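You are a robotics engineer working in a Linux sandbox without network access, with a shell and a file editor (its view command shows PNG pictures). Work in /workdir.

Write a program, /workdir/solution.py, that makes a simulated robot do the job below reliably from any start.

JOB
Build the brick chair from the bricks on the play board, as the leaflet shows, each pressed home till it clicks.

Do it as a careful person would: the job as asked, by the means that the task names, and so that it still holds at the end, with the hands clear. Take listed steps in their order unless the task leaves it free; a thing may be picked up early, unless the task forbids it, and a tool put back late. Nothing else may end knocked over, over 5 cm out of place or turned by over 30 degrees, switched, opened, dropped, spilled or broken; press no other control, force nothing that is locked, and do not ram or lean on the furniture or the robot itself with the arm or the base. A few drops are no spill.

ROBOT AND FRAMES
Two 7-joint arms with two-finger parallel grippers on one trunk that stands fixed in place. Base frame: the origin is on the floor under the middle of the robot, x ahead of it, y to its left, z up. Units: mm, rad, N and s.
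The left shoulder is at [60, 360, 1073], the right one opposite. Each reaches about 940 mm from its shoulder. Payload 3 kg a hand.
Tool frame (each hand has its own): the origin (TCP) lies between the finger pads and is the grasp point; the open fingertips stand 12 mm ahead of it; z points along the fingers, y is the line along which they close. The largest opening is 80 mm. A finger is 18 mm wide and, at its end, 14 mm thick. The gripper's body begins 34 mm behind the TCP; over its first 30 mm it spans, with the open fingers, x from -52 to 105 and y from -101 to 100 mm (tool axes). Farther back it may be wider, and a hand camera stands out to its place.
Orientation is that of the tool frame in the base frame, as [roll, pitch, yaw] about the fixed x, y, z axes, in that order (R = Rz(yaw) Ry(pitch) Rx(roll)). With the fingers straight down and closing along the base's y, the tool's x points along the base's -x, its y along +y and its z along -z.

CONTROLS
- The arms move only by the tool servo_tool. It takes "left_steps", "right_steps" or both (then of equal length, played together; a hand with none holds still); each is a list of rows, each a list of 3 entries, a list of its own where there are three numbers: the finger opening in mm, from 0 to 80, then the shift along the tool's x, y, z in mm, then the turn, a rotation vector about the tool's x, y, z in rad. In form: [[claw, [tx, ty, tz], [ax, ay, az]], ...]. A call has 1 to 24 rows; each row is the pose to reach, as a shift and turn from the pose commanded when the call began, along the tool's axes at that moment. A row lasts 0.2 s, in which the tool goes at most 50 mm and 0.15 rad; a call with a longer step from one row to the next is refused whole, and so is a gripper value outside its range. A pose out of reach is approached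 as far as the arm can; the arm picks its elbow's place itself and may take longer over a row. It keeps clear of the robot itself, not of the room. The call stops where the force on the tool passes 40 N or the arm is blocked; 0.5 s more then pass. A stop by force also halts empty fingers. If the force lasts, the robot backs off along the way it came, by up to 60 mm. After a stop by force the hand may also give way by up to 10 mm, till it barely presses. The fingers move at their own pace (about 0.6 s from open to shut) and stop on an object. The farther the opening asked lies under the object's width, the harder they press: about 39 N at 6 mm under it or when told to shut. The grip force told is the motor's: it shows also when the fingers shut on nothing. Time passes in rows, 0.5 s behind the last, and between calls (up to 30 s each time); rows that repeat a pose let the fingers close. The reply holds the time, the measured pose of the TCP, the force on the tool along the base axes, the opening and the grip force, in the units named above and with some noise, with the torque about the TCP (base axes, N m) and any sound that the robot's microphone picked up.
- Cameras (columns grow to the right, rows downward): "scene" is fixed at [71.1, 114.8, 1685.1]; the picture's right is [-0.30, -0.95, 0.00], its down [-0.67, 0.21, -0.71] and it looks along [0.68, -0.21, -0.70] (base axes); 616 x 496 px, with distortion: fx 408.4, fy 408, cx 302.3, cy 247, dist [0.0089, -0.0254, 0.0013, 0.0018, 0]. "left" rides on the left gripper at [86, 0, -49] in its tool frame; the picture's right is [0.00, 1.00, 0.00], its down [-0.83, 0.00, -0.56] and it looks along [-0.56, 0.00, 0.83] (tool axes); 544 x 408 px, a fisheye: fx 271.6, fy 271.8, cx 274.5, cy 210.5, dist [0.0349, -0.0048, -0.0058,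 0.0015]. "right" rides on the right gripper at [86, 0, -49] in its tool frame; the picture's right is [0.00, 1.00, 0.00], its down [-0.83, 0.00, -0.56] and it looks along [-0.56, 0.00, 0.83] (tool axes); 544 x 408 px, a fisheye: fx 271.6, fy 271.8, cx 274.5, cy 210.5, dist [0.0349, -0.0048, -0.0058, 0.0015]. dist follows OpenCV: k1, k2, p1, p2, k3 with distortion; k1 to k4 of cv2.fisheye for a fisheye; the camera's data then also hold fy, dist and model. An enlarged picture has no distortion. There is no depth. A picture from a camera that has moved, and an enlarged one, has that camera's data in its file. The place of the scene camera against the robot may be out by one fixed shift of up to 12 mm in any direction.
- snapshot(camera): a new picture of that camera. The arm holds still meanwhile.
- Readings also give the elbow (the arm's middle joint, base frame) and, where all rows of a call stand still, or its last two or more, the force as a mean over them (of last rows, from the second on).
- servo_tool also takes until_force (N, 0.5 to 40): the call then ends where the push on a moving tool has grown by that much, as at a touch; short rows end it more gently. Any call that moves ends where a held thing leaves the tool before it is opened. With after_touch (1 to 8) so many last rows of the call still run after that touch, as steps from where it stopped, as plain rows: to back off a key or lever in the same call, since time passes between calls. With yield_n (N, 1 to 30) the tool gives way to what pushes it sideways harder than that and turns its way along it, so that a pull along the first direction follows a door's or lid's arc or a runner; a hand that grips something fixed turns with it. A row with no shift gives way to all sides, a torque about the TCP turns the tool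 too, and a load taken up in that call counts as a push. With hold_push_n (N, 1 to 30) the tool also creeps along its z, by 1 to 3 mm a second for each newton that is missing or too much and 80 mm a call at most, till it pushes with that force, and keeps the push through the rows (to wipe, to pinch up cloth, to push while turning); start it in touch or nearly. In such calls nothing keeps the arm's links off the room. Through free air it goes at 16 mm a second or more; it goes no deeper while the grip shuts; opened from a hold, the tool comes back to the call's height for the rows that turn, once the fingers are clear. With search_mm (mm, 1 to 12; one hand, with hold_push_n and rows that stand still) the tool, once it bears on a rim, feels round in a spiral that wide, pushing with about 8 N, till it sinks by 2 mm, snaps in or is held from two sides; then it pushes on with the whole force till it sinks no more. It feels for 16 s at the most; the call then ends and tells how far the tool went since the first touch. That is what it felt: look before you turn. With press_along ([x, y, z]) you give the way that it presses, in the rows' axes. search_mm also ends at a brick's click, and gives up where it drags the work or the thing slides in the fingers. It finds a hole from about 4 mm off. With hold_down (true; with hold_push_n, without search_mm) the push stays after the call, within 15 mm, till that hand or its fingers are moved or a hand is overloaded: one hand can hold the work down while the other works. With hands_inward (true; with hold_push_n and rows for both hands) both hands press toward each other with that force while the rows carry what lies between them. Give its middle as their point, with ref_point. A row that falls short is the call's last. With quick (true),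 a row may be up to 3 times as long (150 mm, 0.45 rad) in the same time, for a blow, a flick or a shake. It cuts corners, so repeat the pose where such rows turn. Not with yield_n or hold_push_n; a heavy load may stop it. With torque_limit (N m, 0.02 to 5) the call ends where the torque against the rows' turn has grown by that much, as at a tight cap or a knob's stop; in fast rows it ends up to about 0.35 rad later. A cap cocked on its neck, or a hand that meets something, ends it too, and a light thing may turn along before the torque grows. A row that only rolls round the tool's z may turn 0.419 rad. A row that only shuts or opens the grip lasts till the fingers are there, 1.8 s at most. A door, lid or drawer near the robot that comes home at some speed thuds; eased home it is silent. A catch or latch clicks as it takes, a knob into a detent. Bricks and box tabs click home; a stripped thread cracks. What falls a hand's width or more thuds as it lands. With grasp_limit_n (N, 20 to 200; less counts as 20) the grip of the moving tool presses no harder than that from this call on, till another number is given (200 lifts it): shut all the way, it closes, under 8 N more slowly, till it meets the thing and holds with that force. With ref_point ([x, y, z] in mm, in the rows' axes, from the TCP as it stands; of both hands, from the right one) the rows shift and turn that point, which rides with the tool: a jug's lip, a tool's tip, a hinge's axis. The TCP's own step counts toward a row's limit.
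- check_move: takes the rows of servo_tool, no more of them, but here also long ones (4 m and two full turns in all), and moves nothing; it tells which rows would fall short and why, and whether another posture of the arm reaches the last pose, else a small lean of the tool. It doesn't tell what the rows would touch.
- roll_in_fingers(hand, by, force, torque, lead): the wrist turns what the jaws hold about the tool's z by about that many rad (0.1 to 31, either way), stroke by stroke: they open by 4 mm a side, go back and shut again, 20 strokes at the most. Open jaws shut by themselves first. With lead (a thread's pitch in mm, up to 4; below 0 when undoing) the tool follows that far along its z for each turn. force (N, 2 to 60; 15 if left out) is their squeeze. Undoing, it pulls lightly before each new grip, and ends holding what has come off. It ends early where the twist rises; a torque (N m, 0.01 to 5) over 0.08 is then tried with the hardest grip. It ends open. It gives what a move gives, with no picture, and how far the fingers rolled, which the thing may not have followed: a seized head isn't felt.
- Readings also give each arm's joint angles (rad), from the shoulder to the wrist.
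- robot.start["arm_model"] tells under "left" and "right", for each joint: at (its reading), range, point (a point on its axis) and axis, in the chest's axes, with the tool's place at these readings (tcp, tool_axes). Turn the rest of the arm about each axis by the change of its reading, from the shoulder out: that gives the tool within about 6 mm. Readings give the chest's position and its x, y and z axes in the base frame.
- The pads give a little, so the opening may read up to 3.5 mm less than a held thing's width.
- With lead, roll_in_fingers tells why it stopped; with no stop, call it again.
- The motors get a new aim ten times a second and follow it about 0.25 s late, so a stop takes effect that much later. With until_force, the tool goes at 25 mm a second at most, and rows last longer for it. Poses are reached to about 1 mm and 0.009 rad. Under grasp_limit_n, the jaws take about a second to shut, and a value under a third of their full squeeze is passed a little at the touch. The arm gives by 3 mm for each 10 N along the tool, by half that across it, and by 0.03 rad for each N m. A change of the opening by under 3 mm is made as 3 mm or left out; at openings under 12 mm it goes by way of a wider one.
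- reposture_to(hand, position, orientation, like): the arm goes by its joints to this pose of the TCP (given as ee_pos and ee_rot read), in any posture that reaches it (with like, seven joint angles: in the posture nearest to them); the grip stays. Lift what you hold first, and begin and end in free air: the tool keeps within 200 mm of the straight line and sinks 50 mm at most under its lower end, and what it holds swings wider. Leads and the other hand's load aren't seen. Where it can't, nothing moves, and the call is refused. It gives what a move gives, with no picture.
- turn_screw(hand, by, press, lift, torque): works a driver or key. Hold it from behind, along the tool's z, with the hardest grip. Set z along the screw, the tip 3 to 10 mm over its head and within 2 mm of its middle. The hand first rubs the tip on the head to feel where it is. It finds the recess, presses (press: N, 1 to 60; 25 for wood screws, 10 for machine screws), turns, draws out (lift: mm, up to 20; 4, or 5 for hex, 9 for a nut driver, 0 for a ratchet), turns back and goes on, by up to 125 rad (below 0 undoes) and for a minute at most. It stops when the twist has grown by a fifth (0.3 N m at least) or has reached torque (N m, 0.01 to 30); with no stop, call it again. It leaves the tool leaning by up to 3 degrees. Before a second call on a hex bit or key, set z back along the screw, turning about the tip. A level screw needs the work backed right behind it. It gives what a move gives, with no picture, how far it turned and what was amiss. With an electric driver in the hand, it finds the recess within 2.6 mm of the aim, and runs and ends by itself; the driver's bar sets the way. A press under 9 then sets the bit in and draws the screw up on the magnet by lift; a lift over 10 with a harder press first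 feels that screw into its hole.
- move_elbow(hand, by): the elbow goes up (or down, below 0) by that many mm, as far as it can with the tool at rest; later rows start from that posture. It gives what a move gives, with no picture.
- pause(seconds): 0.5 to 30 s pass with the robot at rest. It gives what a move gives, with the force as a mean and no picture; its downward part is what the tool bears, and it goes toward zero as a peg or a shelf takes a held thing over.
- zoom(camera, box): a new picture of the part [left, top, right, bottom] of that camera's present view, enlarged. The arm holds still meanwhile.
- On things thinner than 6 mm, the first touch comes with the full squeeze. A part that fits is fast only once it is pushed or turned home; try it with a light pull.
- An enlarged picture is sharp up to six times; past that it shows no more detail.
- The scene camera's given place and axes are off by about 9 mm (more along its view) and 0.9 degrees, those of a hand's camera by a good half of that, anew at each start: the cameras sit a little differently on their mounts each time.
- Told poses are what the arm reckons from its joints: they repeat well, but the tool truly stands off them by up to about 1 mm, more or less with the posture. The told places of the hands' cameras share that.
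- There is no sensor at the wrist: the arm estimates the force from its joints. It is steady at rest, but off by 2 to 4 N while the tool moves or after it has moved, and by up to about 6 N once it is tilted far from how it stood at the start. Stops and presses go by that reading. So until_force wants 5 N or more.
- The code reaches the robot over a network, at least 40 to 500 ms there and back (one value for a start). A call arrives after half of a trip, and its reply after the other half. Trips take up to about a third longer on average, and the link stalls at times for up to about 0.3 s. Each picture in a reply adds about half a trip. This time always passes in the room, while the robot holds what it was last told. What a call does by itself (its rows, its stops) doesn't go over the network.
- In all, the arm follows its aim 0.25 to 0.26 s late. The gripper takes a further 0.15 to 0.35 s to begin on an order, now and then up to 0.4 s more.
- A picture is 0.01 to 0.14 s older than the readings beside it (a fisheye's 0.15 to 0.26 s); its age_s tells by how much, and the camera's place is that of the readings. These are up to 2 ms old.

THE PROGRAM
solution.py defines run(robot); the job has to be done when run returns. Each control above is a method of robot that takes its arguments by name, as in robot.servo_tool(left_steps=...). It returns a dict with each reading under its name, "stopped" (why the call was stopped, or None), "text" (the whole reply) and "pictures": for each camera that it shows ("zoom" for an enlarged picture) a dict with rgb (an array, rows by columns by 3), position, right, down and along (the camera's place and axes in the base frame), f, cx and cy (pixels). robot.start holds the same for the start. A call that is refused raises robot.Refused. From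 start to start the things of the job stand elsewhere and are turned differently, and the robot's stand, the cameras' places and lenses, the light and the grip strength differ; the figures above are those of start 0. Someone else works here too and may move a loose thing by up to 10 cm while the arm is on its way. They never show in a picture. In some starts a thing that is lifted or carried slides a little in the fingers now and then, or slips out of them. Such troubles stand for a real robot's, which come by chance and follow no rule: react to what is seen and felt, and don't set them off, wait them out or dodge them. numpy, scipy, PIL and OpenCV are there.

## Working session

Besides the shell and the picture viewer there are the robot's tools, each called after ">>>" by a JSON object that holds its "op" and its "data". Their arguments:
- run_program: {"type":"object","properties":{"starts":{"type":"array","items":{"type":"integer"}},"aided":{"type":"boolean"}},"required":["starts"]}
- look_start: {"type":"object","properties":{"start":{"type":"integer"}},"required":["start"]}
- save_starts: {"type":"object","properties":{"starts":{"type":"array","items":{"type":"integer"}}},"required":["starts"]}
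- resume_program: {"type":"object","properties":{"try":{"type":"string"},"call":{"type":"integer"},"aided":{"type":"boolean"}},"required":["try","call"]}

Start 0 reads:
clock: 0.0
left_ee_pos: [610.9, 289.5, 1029.4]
left_ee_rot: [3.141, 0.0, -3.14]
left_force: [0.0, 0.0, 0.0]
left_torque: [0.0, 0.0, 0.0]
left_finger_gap: 80.0
left_gripper_force: 0.0
left_joint angles: [0.08, 0.066, 0.049, 2.098, -0.003, 0.977, 0.131]
left_elbow: [162.0, 347.9, 1383.0]
right_ee_pos: [479.8, -181.7, 1034.9]
right_ee_rot: [3.142, 0.0, -3.14]
right_force: [0.0, 0.0, 0.0]
right_torque: [0.0, 0.0, 0.0]
right_finger_gap: 80.0
right_gripper_force: 0.1
right_joint angles: [0.271, -0.232, 0.127, 2.426, 0.037, 0.948, 0.372]
right_elbow: [63.9, -347.8, 1399.1]
chest position: [0.1, 0.1, 1073.0]
chest axes: [[1.0, 0.0004, 0.0], [-0.0004, 1.0, 0.0], [0.0, 0.0, 1.0]]
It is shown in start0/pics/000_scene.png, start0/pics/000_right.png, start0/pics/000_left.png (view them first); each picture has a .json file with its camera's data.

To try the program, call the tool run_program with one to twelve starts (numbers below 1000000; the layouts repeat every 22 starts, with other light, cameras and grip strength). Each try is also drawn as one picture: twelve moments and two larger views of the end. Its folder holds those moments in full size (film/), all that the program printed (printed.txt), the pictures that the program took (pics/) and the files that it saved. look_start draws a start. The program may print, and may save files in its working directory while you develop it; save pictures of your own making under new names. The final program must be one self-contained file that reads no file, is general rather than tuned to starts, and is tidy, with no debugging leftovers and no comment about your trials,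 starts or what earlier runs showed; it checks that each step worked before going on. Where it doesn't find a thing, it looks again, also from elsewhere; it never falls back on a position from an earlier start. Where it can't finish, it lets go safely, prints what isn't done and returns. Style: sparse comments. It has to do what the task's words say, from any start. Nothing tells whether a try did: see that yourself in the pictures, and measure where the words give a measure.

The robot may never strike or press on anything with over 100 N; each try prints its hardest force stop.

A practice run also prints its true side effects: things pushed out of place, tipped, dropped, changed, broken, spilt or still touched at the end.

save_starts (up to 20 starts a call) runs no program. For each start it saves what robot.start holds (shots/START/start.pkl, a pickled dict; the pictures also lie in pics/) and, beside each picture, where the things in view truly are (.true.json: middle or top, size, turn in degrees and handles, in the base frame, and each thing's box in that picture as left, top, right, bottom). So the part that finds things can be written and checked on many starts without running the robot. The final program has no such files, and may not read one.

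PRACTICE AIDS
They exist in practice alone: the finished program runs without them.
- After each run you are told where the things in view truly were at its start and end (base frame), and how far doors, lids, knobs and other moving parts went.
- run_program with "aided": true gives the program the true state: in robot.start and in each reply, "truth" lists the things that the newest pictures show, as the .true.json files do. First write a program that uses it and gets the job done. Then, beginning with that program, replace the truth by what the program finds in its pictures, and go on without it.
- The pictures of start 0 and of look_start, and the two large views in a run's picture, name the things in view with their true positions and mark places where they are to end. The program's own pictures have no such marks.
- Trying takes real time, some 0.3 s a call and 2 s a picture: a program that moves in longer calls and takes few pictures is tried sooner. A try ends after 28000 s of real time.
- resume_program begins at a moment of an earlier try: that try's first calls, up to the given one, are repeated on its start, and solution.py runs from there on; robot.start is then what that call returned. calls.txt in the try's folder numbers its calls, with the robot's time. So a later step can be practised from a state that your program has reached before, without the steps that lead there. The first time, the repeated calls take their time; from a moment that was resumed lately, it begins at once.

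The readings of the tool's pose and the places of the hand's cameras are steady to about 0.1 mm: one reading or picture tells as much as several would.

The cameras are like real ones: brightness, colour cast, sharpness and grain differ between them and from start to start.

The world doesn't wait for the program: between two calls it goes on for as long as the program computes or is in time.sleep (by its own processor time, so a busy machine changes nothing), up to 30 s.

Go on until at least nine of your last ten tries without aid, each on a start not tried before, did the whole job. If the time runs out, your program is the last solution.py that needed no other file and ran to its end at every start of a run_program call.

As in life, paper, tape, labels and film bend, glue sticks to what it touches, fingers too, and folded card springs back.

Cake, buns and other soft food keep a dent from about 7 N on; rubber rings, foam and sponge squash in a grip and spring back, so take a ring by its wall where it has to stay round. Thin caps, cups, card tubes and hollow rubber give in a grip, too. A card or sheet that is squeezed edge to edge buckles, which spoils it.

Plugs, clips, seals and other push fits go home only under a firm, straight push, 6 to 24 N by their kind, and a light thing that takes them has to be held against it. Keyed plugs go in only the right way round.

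```bash
cd /workdir; ls -laR . | head -50; cat start0/pics/*.json; nproc; python3 -c "import cv2,scipy,numpy;print(cv2.__version__,scipy.__version__,numpy.__version__)"; pip list 2>/dev/null
```

```text
.:
total 16
drwxr-xr-x  4 agent agent 4096 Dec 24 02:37 .
drwxr-xr-x 22 root  root  4096 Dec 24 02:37 ..
drwxr-xr-x  2 agent agent 4096 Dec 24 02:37 pics
drwxr-xr-x  3 agent agent 4096 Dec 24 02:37 start0

./pics:
total 8
drwxr-xr-x 2 agent agent 4096 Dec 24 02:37 .
drwxr-xr-x 4 agent agent 4096 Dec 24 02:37 ..

./start0:
total 12
drwxr-xr-x 3 agent agent 4096 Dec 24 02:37 .
drwxr-xr-x 4 agent agent 4096 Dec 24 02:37 ..
drwxr-xr-x 2 agent agent 4096 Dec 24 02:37 pics

./start0/pics:
total 1080
drwxr-xr-x 2 agent agent   4096 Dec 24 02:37 .
drwxr-xr-x 3 agent agent   4096 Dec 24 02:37 ..
-rw-r--r-- 1 agent agent    271 Jan  1  1970 000_left.json
-rw-r--r-- 1 agent agent 331647 Jan  1  1970 000_left.png
-rw-r--r-- 1 agent agent    271 Jan  1  1970 000_right.json
-rw-r--r-- 1 agent agent 338131 Jan  1  1970 000_right.png
-rw-r--r-- 1 agent agent    273 Jan  1  1970 000_scene.json
-rw-r--r-- 1 agent agent 411541 Jan  1  1970 000_scene.png
{"position": [525.8, 289.6, 1079.4], "right": [-0.0007, 1.0, -0.0004], "down": [0.8265, 0.0009, 0.5629], "along": [0.5629, 0.0001, -0.8265], "f": 271.6, "cx": 274.5, "cy": 210.5, "fy": 271.8, "dist": [0.0349, -0.0048, -0.0058, 0.0015], "model": "fisheye", "age_s": 0.208}{"position": [393.7, -182.1, 1081.9], "right": [-0.0015, 1.0, -0.0005], "down": [0.8266, 0.0015, 0.5628], "along": [0.5628, 0.0005, -0.8266], "f": 271.6, "cx": 274.5, "cy": 210.5, "fy": 271.8, "dist": [0.0349, -0.0048, -0.0058, 0.0015], "model": "fisheye", "age_s": 0.18}{"position": [71.1, 114.8, 1685.1], "right": [-0.3012, -0.9536, 0.0], "down": [-0.672, 0.2122, -0.7095], "along":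 [0.6766, -0.2137, -0.7047], "f": 408.4, "cx": 302.3, "cy": 247.0, "fy": 408.0, "dist": [0.0089, -0.0254, 0.0013, 0.0018, 0], "model": "radial", "age_s": 0.049}2
4.12.0 1.16.1 2.3.5
```

View /workdir/start0/pics/000_scene.png

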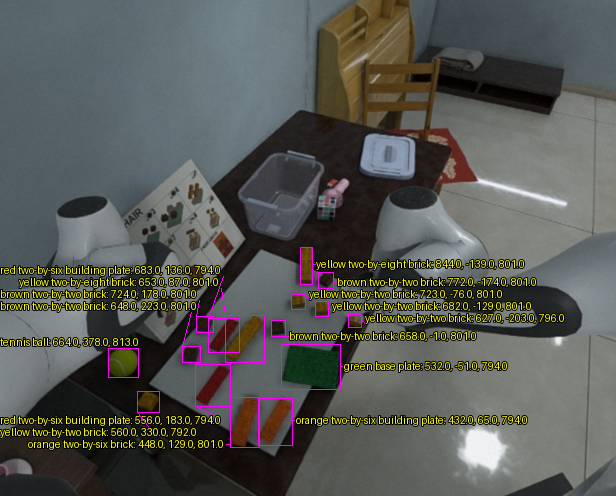

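View /workdir/start0/pics/000_right.png

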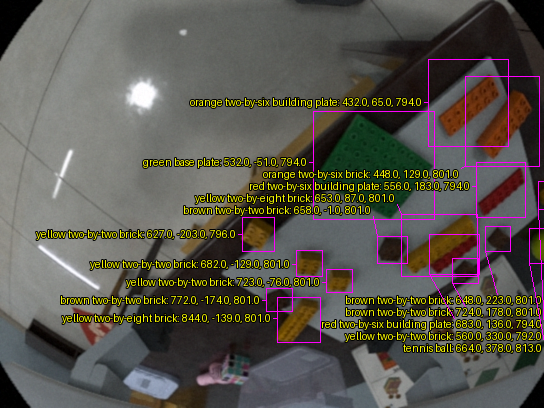

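View /workdir/start0/pics/000_left.png

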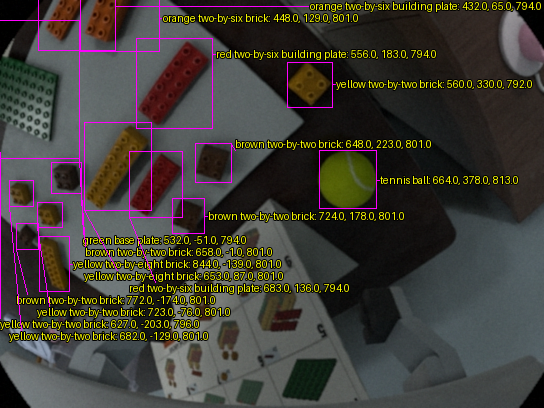

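>>> {"op": "save_starts", "data": {"starts": [0,1,2,3,4,5,6,7,8,9,10,11,12,13,14,15,16,17,18,19]}}

```text
shots/0: start.pkl, pics/000_scene.true.json, pics/000_right.true.json, pics/000_left.true.json
shots/1: start.pkl, pics/000_scene.true.json, pics/000_right.true.json, pics/000_left.true.json
shots/2: start.pkl, pics/000_scene.true.json, pics/000_right.true.json, pics/000_left.true.json
shots/3: start.pkl, pics/000_scene.true.json, pics/000_right.true.json, pics/000_left.true.json
shots/4: start.pkl, pics/000_scene.true.json, pics/000_right.true.json, pics/000_left.true.json
shots/5: start.pkl, pics/000_scene.true.json, pics/000_right.true.json, pics/000_left.true.json
shots/6: start.pkl, pics/000_scene.true.json, pics/000_right.true.json, pics/000_left.true.json
shots/7: start.pkl, pics/000_scene.true.json, pics/000_right.true.json, pics/000_left.true.json
shots/8: start.pkl, pics/000_scene.true.json, pics/000_right.true.json, pics/000_left.true.json
shots/9: start.pkl, pics/000_scene.true.json, pics/000_right.true.json, pics/000_left.true.json
shots/10: start.pkl, pics/000_scene.true.json, pics/000_right.true.json, pics/000_left.true.json
shots/11: start.pkl, pics/000_scene.true.json, pics/000_right.true.json, pics/000_left.true.json
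shots/12: start.pkl, pics/000_scene.true.json, pics/000_right.true.json, pics/000_left.true.json
shots/13: start.pkl, pics/000_scene.true.json, pics/000_right.true.json, pics/000_left.true.json
shots/14: start.pkl, pics/000_scene.true.json, pics/000_right.true.json, pics/000_left.true.json
shots/15: start.pkl, pics/000_scene.true.json, pics/000_right.true.json, pics/000_left.true.json
shots/16: start.pkl, pics/000_scene.true.json, pics/000_right.true.json, pics/000_left.true.json
shots/17: start.pkl, pics/000_scene.true.json, pics/000_right.true.json, pics/000_left.true.json
shots/18: start.pkl, pics/000_scene.true.json, pics/000_right.true.json, pics/000_left.true.json
shots/19: start.pkl, pics/000_scene.true.json, pics/000_right.true.json, pics/000_left.true.json
```

```bash
cd /workdir; ls -R shots/0; cat shots/0/pics/000_scene.true.json; python3 -c "
import pickle
d=pickle.load(open('shots/0/start.pkl','rb'))
for k,v in d.items():
    if k=='pictures':
        for c,p in v.items(): print(c,{a:(b if a!='rgb' else b.shape) for a,b in p.items()})
    else: print(k,v)
"
```

```text
shots/0:
pics
start.pkl

shots/0/pics:
000_left.json
000_left.png
000_left.true.json
000_right.json
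000_right.png
000_right.true.json
000_scene.json
000_scene.png
000_scene.true.json
{"time_s": 0.0, "things": [{"name": "green base plate", "centre": [532.0, -51.0, 794.0], "size": [96.0, 128.0, 11.0], "yaw": -27.0, "tilt": 0, "foot_top_z": [789.0, 800.0], "box": [281, 344, 340, 389]}, {"name": "brown two-by-two brick", "centre": [658.0, -1.0, 801.0], "size": [32.0, 32.0, 23.0], "yaw": -9.0, "tilt": 0, "foot_top_z": [789.0, 812.0], "box": [271, 320, 285, 336]}, {"name": "brown two-by-two brick", "centre": [772.0, -174.0, 801.0], "size": [32.0, 32.0, 23.0], "yaw": 124.0, "tilt": 0, "foot_top_z": [789.0, 812.0], "box": [318, 272, 333, 288]}, {"name": "brown two-by-two brick", "centre": [648.0, 223.0, 801.0], "size": [32.0, 32.0, 23.0], "yaw": 158.0, "tilt": 0, "foot_top_z": [789.0, 812.0], "box": [182, 346, 200, 362]}, {"name": "brown two-by-two brick", "centre": [724.0, 178.0, 801.0], "size": [32.0, 32.0, 23.0], "yaw": 64.0, "tilt": 0, "foot_top_z": [789.0, 812.0], "box": [196, 316, 213, 332]}, {"name": "yellow two-by-eight brick", "centre": [844.0, -139.0, 801.0], "size": [128.0, 32.0, 23.0], "yaw": 160.0, "tilt": 0, "foot_top_z": [789.0, 812.0], "box": [300, 247, 312, 284]}, {"name": "yellow two-by-eight brick", "centre": [653.0, 87.0, 801.0], "size": [128.0, 32.0, 23.0], "yaw": 133.0, "tilt": 0, "foot_top_z": [789.0, 812.0], "box": [225, 315, 264, 362]}, {"name": "red two-by-six building plate", "centre": [556.0, 183.0, 794.0], "size": [96.0, 32.0, 11.0], "yaw": 136.0, "tilt": 0, "foot_top_z": [789.0, 800.0], "box": [195, 364, 230, 406]}, {"name": "red two-by-six building plate", "centre": [683.0, 136.0, 794.0], "size": [96.0, 32.0, 11.0], "yaw": -42.0, "tilt": 0, "foot_top_z": [789.0, 800.0], "box": [208, 318, 239, 352]}, {"name": "yellow two-by-two brick", "centre": [723.0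, -76.0, 801.0], "size": [32.0, 32.0, 23.0], "yaw": 82.0, "tilt": 0, "foot_top_z": [789.0, 812.0], "box": [291, 294, 305, 309]}, {"name": "yellow two-by-two brick", "centre": [560.0, 330.0, 792.0], "size": [32.0, 32.0, 23.0], "yaw": 141.0, "tilt": 0, "foot_top_z": [780.0, 803.0], "box": [137, 391, 159, 412]}, {"name": "orange two-by-six building plate", "centre": [432.0, 65.0, 794.0], "size": [96.0, 32.0, 11.0], "yaw": -45.0, "tilt": 0, "foot_top_z": [789.0, 800.0], "box": [258, 398, 292, 445]}, {"name": "yellow two-by-two brick", "centre": [627.0, -203.0, 796.0], "size": [32.0, 32.0, 23.0], "yaw": -116.0, "tilt": 19, "foot_top_z": [780.0, 812.0], "box": [348, 314, 361, 327]}, {"name": "yellow two-by-two brick", "centre": [682.0, -129.0, 801.0], "size": [32.0, 32.0, 23.0], "yaw": 79.0, "tilt": 0, "foot_top_z": [789.0, 812.0], "box": [315, 301, 328, 316]}, {"name": "orange two-by-six brick", "centre": [448.0, 129.0, 801.0], "size": [96.0, 32.0, 23.0], "yaw": -31.0, "tilt": 0, "foot_top_z": [789.0, 812.0], "box": [230, 397, 259, 447]}, {"name": "tennis ball", "centre": [664.0, 378.0, 813.0], "size": [66.0, 66.0, 66.0], "yaw": -45.0, "tilt": 0, "foot_top_z": [780.0, 846.0], "box": [108, 348, 138, 377]}]}stopped None
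text clock: 0.0
left_ee_pos: [610.9, 289.5, 1029.4]
left_ee_rot: [3.141, 0.0, -3.14]
left_force: [0.0, 0.0, 0.0]
left_torque: [0.0, 0.0, 0.0]
left_finger_gap: 80.0
left_gripper_force: 0.0
left_joint angles: [0.08, 0.066, 0.049, 2.098, -0.003, 0.977, 0.131]
left_elbow: [162.0, 347.9, 1383.0]
right_ee_pos: [479.8, -181.7, 1034.9]
right_ee_rot: [3.142, 0.0, -3.14]
right_force: [0.0, 0.0, 0.0]
right_torque: [0.0, 0.0, 0.0]
right_finger_gap: 80.0
right_gripper_force: 0.1
right_joint angles: [0.271, -0.232, 0.127, 2.426, 0.037, 0.948, 0.372]
right_elbow: [63.9, -347.8, 1399.1]
chest position: [0.1, 0.1, 1073.0]
chest axes: [[1.0, 0.0004, 0.0], [-0.0004, 1.0, 0.0], [0.0, 0.0, 1.0]]
clock 0.0
left_ee_pos [610.9, 289.5, 1029.4]
left_ee_rot [3.141, 0.0, -3.14]
left_force [0.0, 0.0, 0.0]
left_torque [0.0, 0.0, 0.0]
left_finger_gap 80.0
left_gripper_force 0.0
left_joint angles [0.08, 0.066, 0.049, 2.098, -0.003, 0.977, 0.131]
left_elbow [162.0, 347.9, 1383.0]
right_ee_pos [479.8, -181.7, 1034.9]
right_ee_rot [3.142, 0.0, -3.14]
right_force [0.0, 0.0, 0.0]
right_torque [0.0, 0.0, 0.0]
right_finger_gap 80.0
right_gripper_force 0.1
right_joint angles [0.271, -0.232, 0.127, 2.426, 0.037, 0.948, 0.372]
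right_elbow [63.9, -347.8, 1399.1]
chest position [0.1, 0.1, 1073.0]
chest axes [[1.0, 0.0004, 0.0], [-0.0004, 1.0, 0.0], [0.0, 0.0, 1.0]]
scene {'position': array([  71.1,  114.8, 1685.1]), 'right': array([-0.3012, -0.9536,  0.    ]), 'down': array([-0.672 ,  0.2122, -0.7095]), 'along': array([ 0.6766, -0.2137, -0.7047]), 'f': 408.4, 'cx': 302.3, 'cy': 247.0, 'fy': 408.0, 'dist': array([ 0.0089, -0.0254,  0.0013,  0.0018,  0.    ]), 'model': 'radial', 'age_s': 0.049, 'rgb': (496, 616, 3)}
right {'position': array([ 393.7, -182.1, 1081.9]), 'right': array([-1.5e-03,  1.0e+00, -5.0e-04]), 'down': array([0.8266, 0.0015, 0.5628]), 'along': array([ 5.628e-01,  5.000e-04, -8.266e-01]), 'f': 271.6, 'cx': 274.5, 'cy': 210.5, 'fy': 271.8, 'dist': array([ 0.0349, -0.0048, -0.0058,  0.0015]), 'model': 'fisheye', 'age_s': 0.18, 'rgb': (408, 544, 3)}
left {'position': array([ 525.8,  289.6, 1079.4]), 'right': array([-7.e-04,  1.e+00, -4.e-04]), 'down': array([0.8265, 0.0009, 0.5629]), 'along': array([ 5.629e-01,  1.000e-04, -8.265e-01]), 'f': 271.6, 'cx': 274.5, 'cy': 210.5, 'fy': 271.8, 'dist': array([ 0.0349, -0.0048, -0.0058,  0.0015]), 'model': 'fisheye', 'age_s': 0.208, 'rgb': (408, 544, 3)}
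arm_model {'left': {'at': [0.07994, 0.06597, 0.04852, 2.09841, -0.00384, 0.97756, 0.13107], 'range': [[-2.86234, 2.86234], [-1.72788, 1.72788], [-2.86234, 2.86234], [0.10472, 3.03687], [-2.86234, 2.86234], [-0.57596, 3.12414], [-3.64774, 2.07694]], 'point': [[60.0, 360.0, 0.0], [60.0, 360.0, 0.0], [80.8, 358.3, 315.3], [162.4, 347.8, 309.9], [523.8, 300.7, 163.5], [523.8, 300.7, 163.5], [611.1, 289.2, 56.5]], 'axis': [[0.0, 0.0, -1.0], [0.0798, 0.9968, 0.0], [-0.0658, 0.0053, -0.9978], [0.128, 0.9918, -0.0032], [-0.8219, 0.1078, 0.5593], [0.1301, 0.9915, 0.0], [0.0002, 0.0, 1.0]], 'slides': [False, False, False, False, False, False, False], 'tcp': [611.0, 289.2, -43.5], 'tool_axes': [[-1.0, -0.0005, 0.0002], [-0.0005, 1.0, 0.0], [-0.0002, 0.0, -1.0]]}, 'right': {'at': [0.2707, -0.2323, 0.12758, 2.42531, 0.03595, 0.94754, 0.37245], 'range': [[-2.86234, 2.86234], [-1.72788, 1.72788], [-2.86234, 2.86234], [0.10472, 3.03687], [-2.86234, 2.86234], [-0.57596, 3.12414], [-3.64774, 2.07694]], 'point': [[60.0, -360.0, 0.0], [60.0, -360.0, 0.0], [-10.1, -379.4, 307.5], [63.8, -348.0, 326.4], [397.7, -213.9, 169.0], [397.7, -213.9, 169.0], [479.6, -181.8, 61.9]], 'axis': [[0.0, 0.0, 1.0], [-0.2674, 0.9636, 0.0], [-0.2218, -0.0616, 0.9731], [-0.3845, 0.9226, -0.0293], [0.7556, 0.2964, -0.5841], [-0.3652, 0.9309, -0.0001], [-0.0004, -0.0003, -1.0]], 'slides': [False, False, False, False, False, False, False], 'tcp': [479.6, -181.8, -38.1], 'tool_axes': [[-1.0, -0.0014, 0.0004], [-0.0014, 1.0, -0.0003], [-0.0004, -0.0003, -1.0]]}}
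```

>>> {"op": "save_starts", "data": {"starts": [20,21,22,23,24,25,26,27,28,29,30,31,32,33,34,35,36,37,38,39]}}

```text
shots/20: start.pkl, pics/000_scene.true.json, pics/000_right.true.json, pics/000_left.true.json
shots/21: start.pkl, pics/000_scene.true.json, pics/000_right.true.json, pics/000_left.true.json
shots/22: start.pkl, pics/000_scene.true.json, pics/000_right.true.json, pics/000_left.true.json
shots/23: start.pkl, pics/000_scene.true.json, pics/000_right.true.json, pics/000_left.true.json
shots/24: start.pkl, pics/000_scene.true.json, pics/000_right.true.json, pics/000_left.true.json
shots/25: start.pkl, pics/000_scene.true.json, pics/000_right.true.json, pics/000_left.true.json
shots/26: start.pkl, pics/000_scene.true.json, pics/000_right.true.json, pics/000_left.true.json
shots/27: start.pkl, pics/000_scene.true.json, pics/000_right.true.json, pics/000_left.true.json
shots/28: start.pkl, pics/000_scene.true.json, pics/000_right.true.json, pics/000_left.true.json
shots/29: start.pkl, pics/000_scene.true.json, pics/000_right.true.json, pics/000_left.true.json
shots/30: start.pkl, pics/000_scene.true.json, pics/000_right.true.json, pics/000_left.true.json
shots/31: start.pkl, pics/000_scene.true.json, pics/000_right.true.json, pics/000_left.true.json
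shots/32: start.pkl, pics/000_scene.true.json, pics/000_right.true.json, pics/000_left.true.json
shots/33: start.pkl, pics/000_scene.true.json, pics/000_right.true.json, pics/000_left.true.json
shots/34: start.pkl, pics/000_scene.true.json, pics/000_right.true.json, pics/000_left.true.json
shots/35: start.pkl, pics/000_scene.true.json, pics/000_right.true.json, pics/000_left.true.json
shots/36: start.pkl, pics/000_scene.true.json, pics/000_right.true.json, pics/000_left.true.json
shots/37: start.pkl, pics/000_scene.true.json, pics/000_right.true.json, pics/000_left.true.json
shots/38: start.pkl, pics/000_scene.true.json, pics/000_right.true.json, pics/000_left.true.json
shots/39: start.pkl, pics/000_scene.true.json, pics/000_right.true.json, pics/000_left.true.json
```

```bash
cd /workdir; mkdir -p dev v; cat > dev/m.py <<'E'
import pickle,json,numpy as np,cv2
from PIL import Image
def load(s): return pickle.load(open(f'/workdir/shots/{s}/start.pkl','rb'))
def truth(s):
    out={}
    for c in ('scene','left','right'):
        for t in json.load(open(f'/workdir/shots/{s}/pics/000_{c}.true.json'))['things']:
            out[(t['name'],tuple(t.get('centre',t.get('top',[0]))))]=t
    return list(out.values())
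E
python3 -c "
import sys;sys.path.insert(0,'dev')
from m import *
for k in range(4):
    ims=[]
    for s in range(k*6,k*6+6):
        im=load(s)['pictures']['scene']['rgb'].copy(); cv2.putText(im,str(s),(10,30),0,1,(255,255,0),2); ims.append(im)
    Image.fromarray(np.vstack([np.hstack(ims[:3]),np.hstack(ims[3:])])).save(f'v/sc{k}.png')
from collections import Counter
for s in range(24):
    T=truth(s)
    d=load(s)
    b=[t for t in T if 'base plate' in t['name']]
    print(s,[(t['centre'],t['yaw'],t['size']) for t in b],d['left_ee_pos'],d['right_ee_pos'],d['chest position'])
    print('    ',dict(Counter(t['name'].replace('two-by-','2x').replace('building ','') for t in T)))
"
```

```text
0 [([532.0, -51.0, 794.0], -27.0, [96.0, 128.0, 11.0])] [610.9, 289.5, 1029.4] [479.8, -181.7, 1034.9] [0.1, 0.1, 1073.0]
     {'green base plate': 1, 'brown 2xtwo brick': 4, 'yellow 2xeight brick': 2, 'red 2xsix plate': 2, 'yellow 2xtwo brick': 4, 'orange 2xsix plate': 1, 'orange 2xsix brick': 1, 'tennis ball': 1}
1 [([491.0, 61.0, 794.0], -92.0, [96.0, 128.0, 11.0])] [452.8, 285.3, 1109.2] [628.4, -188.9, 1126.8] [0.0, -0.1, 1073.0]
     {'green base plate': 1, 'brown 2xtwo brick': 4, 'yellow 2xeight brick': 2, 'red 2xsix plate': 2, 'yellow 2xtwo brick': 4, 'orange 2xsix plate': 1, 'orange 2xsix brick': 1, 'storage box left latch': 1}
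2 [([620.0, -69.0, 794.0], -44.0, [96.0, 128.0, 11.0])] [635.2, 218.5, 1123.8] [531.4, -296.3, 1041.0] [-0.0, -0.2, 1073.0]
     {'green base plate': 1, 'brown 2xtwo brick': 4, 'yellow 2xeight brick': 2, 'red 2xsix plate': 2, 'yellow 2xtwo brick': 4, 'orange 2xsix plate': 1, 'orange 2xsix brick': 1, 'tennis ball': 1}
3 [([632.0, -197.0, 794.0], -56.0, [96.0, 128.0, 11.0])] [513.2, 97.6, 1076.1] [570.5, -367.5, 1116.8] [-0.1, 0.0, 1073.0]
     {'green base plate': 1, 'brown 2xtwo brick': 4, 'yellow 2xeight brick': 2, 'red 2xsix plate': 2, 'yellow 2xtwo brick': 4, 'orange 2xsix plate': 1, 'orange 2xsix brick': 1, 'tennis ball': 1}
4 [([578.0, -27.0, 794.0], -46.0, [96.0, 128.0, 11.0])] [571.1, 204.5, 1108.4] [578.2, -248.8, 1030.8] [0.3, -0.1, 1073.0]
     {'green base plate': 1, 'brown 2xtwo brick': 4, 'yellow 2xeight brick': 2, 'red 2xsix plate': 2, 'yellow 2xtwo brick': 4, 'orange 2xsix plate': 1, 'orange 2xsix brick': 1, 'tennis ball': 1}
5 [([662.0, -172.0, 794.0], -51.0, [96.0, 128.0, 11.0])] [541.5, 146.2, 1032.4] [573.1, -348.4, 1058.5] [0.2, 0.0, 1073.1]
     {'green base plate': 1, 'brown 2xtwo brick': 4, 'yellow 2xeight brick': 2, 'red 2xsix plate': 2, 'yellow 2xtwo brick': 4, 'orange 2xsix plate': 1, 'orange 2xsix brick': 1, 'tennis ball': 1}
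6 [([636.0, -104.0, 794.0], -49.0, [96.0, 128.0, 11.0])] [563.8, 130.5, 1103.7] [490.6, -352.0, 1078.8] [0.2, 0.0, 1073.0]
     {'green base plate': 1, 'brown 2xtwo brick': 4, 'yellow 2xeight brick': 2, 'red 2xsix plate': 2, 'yellow 2xtwo brick': 4, 'orange 2xsix plate': 1, 'orange 2xsix brick': 1, 'play board': 1}
7 [([631.0, -83.0, 794.0], -43.0, [96.0, 128.0, 11.0])] [621.9, 269.6, 1096.3] [558.2, -239.0, 1066.1] [0.1, 0.1, 1073.2]
     {'green base plate': 1, 'brown 2xtwo brick': 4, 'yellow 2xeight brick': 2, 'red 2xsix plate': 2, 'yellow 2xtwo brick': 4, 'orange 2xsix plate': 1, 'orange 2xsix brick': 1, 'tennis ball': 1}
8 [([617.0, -128.0, 794.0], -48.0, [96.0, 128.0, 11.0])] [516.6, 96.7, 1051.5] [450.6, -297.3, 1082.5] [0.0, -0.1, 1073.0]
     {'green base plate': 1, 'brown 2xtwo brick': 4, 'yellow 2xeight brick': 2, 'red 2xsix plate': 2, 'yellow 2xtwo brick': 4, 'orange 2xsix plate': 1, 'orange 2xsix brick': 1, 'play board': 1}
9 [([552.0, -106.0, 794.0], -17.0, [96.0, 128.0, 11.0])] [578.9, 211.6, 1075.1] [553.4, -335.4, 1091.6] [-0.0, -0.1, 1073.1]
     {'green base plate': 1, 'brown 2xtwo brick': 4, 'yellow 2xeight brick': 2, 'red 2xsix plate': 2, 'yellow 2xtwo brick': 4, 'orange 2xsix plate': 1, 'orange 2xsix brick': 1, 'tennis ball': 1}
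10 [([584.0, -96.0, 794.0], -45.0, [96.0, 128.0, 11.0])] [572.9, 209.4, 1094.3] [556.8, -216.4, 1030.5] [-0.1, 0.0, 1072.9]
     {'green base plate': 1, 'brown 2xtwo brick': 4, 'yellow 2xeight brick': 2, 'red 2xsix plate': 2, 'yellow 2xtwo brick': 4, 'orange 2xsix plate': 1, 'orange 2xsix brick': 1, 'tennis ball': 1}
11 [([568.0, -105.0, 794.0], -46.0, [96.0, 128.0, 11.0])] [525.7, 148.0, 1039.4] [592.4, -313.4, 1115.2] [-0.1, 0.1, 1073.0]
     {'green base plate': 1, 'brown 2xtwo brick': 4, 'yellow 2xeight brick': 2, 'red 2xsix plate': 2, 'yellow 2xtwo brick': 4, 'orange 2xsix plate': 1, 'orange 2xsix brick': 1, 'tennis ball': 1}
12 [([611.0, -65.0, 794.0], -153.0, [96.0, 128.0, 11.0])] [504.5, 304.4, 1126.4] [597.5, -264.4, 1123.9] [-0.0, -0.0, 1072.9]
     {'green base plate': 1, 'brown 2xtwo brick': 4, 'yellow 2xeight brick': 2, 'red 2xsix plate': 2, 'yellow 2xtwo brick': 4, 'orange 2xsix plate': 1, 'orange 2xsix brick': 1, 'tennis ball': 1}
13 [([624.0, -148.0, 794.0], 133.0, [96.0, 128.0, 11.0])] [616.1, 233.2, 1073.7] [561.1, -266.8, 1063.9] [0.0, 0.0, 1073.1]
     {'green base plate': 1, 'brown 2xtwo brick': 4, 'yellow 2xeight brick': 2, 'red 2xsix plate': 2, 'yellow 2xtwo brick': 4, 'orange 2xsix plate': 1, 'orange 2xsix brick': 1, 'tennis ball': 1}
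14 [([671.0, -42.0, 794.0], -44.0, [96.0, 128.0, 11.0])] [546.2, 371.7, 1099.2] [609.3, -175.2, 1128.0] [0.2, -0.1, 1072.8]
     {'green base plate': 1, 'brown 2xtwo brick': 4, 'yellow 2xeight brick': 2, 'red 2xsix plate': 2, 'yellow 2xtwo brick': 4, 'orange 2xsix plate': 1, 'orange 2xsix brick': 1, 'tennis ball': 1}
15 [([641.0, 77.0, 794.0], -92.0, [96.0, 128.0, 11.0])] [462.2, 234.5, 1051.8] [590.4, -113.4, 1117.5] [0.1, -0.0, 1073.2]
     {'green base plate': 1, 'brown 2xtwo brick': 4, 'yellow 2xeight brick': 2, 'red 2xsix plate': 2, 'yellow 2xtwo brick': 4, 'orange 2xsix plate': 1, 'orange 2xsix brick': 1, 'play board': 1}
16 [([655.0, -21.0, 794.0], -44.0, [96.0, 128.0, 11.0])] [530.7, 226.3, 1091.3] [608.7, -209.5, 1064.6] [-0.1, 0.0, 1073.0]
     {'green base plate': 1, 'brown 2xtwo brick': 4, 'yellow 2xeight brick': 2, 'red 2xsix plate': 2, 'yellow 2xtwo brick': 4, 'orange 2xsix plate': 1, 'orange 2xsix brick': 1, 'tennis ball': 1}
17 [([579.0, -25.0, 794.0], -48.0, [96.0, 128.0, 11.0])] [643.7, 234.5, 1076.1] [614.9, -228.3, 1112.1] [0.1, 0.0, 1073.1]
     {'green base plate': 1, 'brown 2xtwo brick': 4, 'yellow 2xeight brick': 2, 'red 2xsix plate': 2, 'yellow 2xtwo brick': 4, 'orange 2xsix plate': 1, 'orange 2xsix brick': 1, 'tennis ball': 1}
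18 [([664.0, 74.0, 794.0], 142.0, [96.0, 128.0, 11.0])] [558.1, 364.0, 1055.6] [615.0, -201.9, 1120.2] [-0.1, -0.0, 1073.1]
     {'green base plate': 1, 'brown 2xtwo brick': 4, 'yellow 2xeight brick': 2, 'red 2xsix plate': 2, 'yellow 2xtwo brick': 4, 'orange 2xsix plate': 1, 'orange 2xsix brick': 1, 'tennis ball': 1}
19 [([907.0, -63.0, 794.0], 164.0, [96.0, 128.0, 11.0])] [498.2, 263.8, 1104.9] [595.2, -236.9, 1130.2] [-0.1, -0.1, 1072.8]
     {'green base plate': 1, 'brown 2xtwo brick': 4, 'yellow 2xeight brick': 2, 'red 2xsix plate': 2, 'yellow 2xtwo brick': 4, 'orange 2xsix plate': 1, 'orange 2xsix brick': 1, 'charging stand': 1}
20 [([641.0, -151.0, 794.0], 54.0, [96.0, 128.0, 11.0])] [672.7, 189.0, 1061.0] [507.8, -272.4, 1064.0] [0.2, 0.0, 1073.1]
     {'green base plate': 1, 'brown 2xtwo brick': 4, 'yellow 2xeight brick': 2, 'red 2xsix plate': 2, 'yellow 2xtwo brick': 4, 'orange 2xsix plate': 1, 'orange 2xsix brick': 1, 'tennis ball': 1}
21 [([655.0, -167.0, 794.0], -45.0, [96.0, 128.0, 11.0])] [410.9, 590.7, 1084.8] [554.7, -305.5, 1121.8] [-0.0, -0.0, 1073.1]
     {'green base plate': 1, 'brown 2xtwo brick': 4, 'yellow 2xeight brick': 2, 'red 2xsix plate': 2, 'yellow 2xtwo brick': 4, 'orange 2xsix plate': 1, 'orange 2xsix brick': 1, 'scale tare button': 1}
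22 [([532.0, -51.0, 794.0], -27.0, [96.0, 128.0, 11.0])] [626.5, 255.7, 1059.0] [483.9, -260.8, 1025.7] [0.1, -0.0, 1072.9]
     {'green base plate': 1, 'brown 2xtwo brick': 4, 'yellow 2xeight brick': 2, 'red 2xsix plate': 2, 'yellow 2xtwo brick': 4, 'orange 2xsix plate': 1, 'orange 2xsix brick': 1, 'tennis ball': 1}
23 [([491.0, 61.0, 794.0], -92.0, [96.0, 128.0, 11.0])] [551.4, 362.2, 1109.3] [560.3, -160.5, 1103.7] [0.1, -0.1, 1073.0]
     {'green base plate': 1, 'brown 2xtwo brick': 4, 'yellow 2xeight brick': 2, 'red 2xsix plate': 2, 'yellow 2xtwo brick': 4, 'orange 2xsix plate': 1, 'orange 2xsix brick': 1, 'storage box left latch': 1}
```

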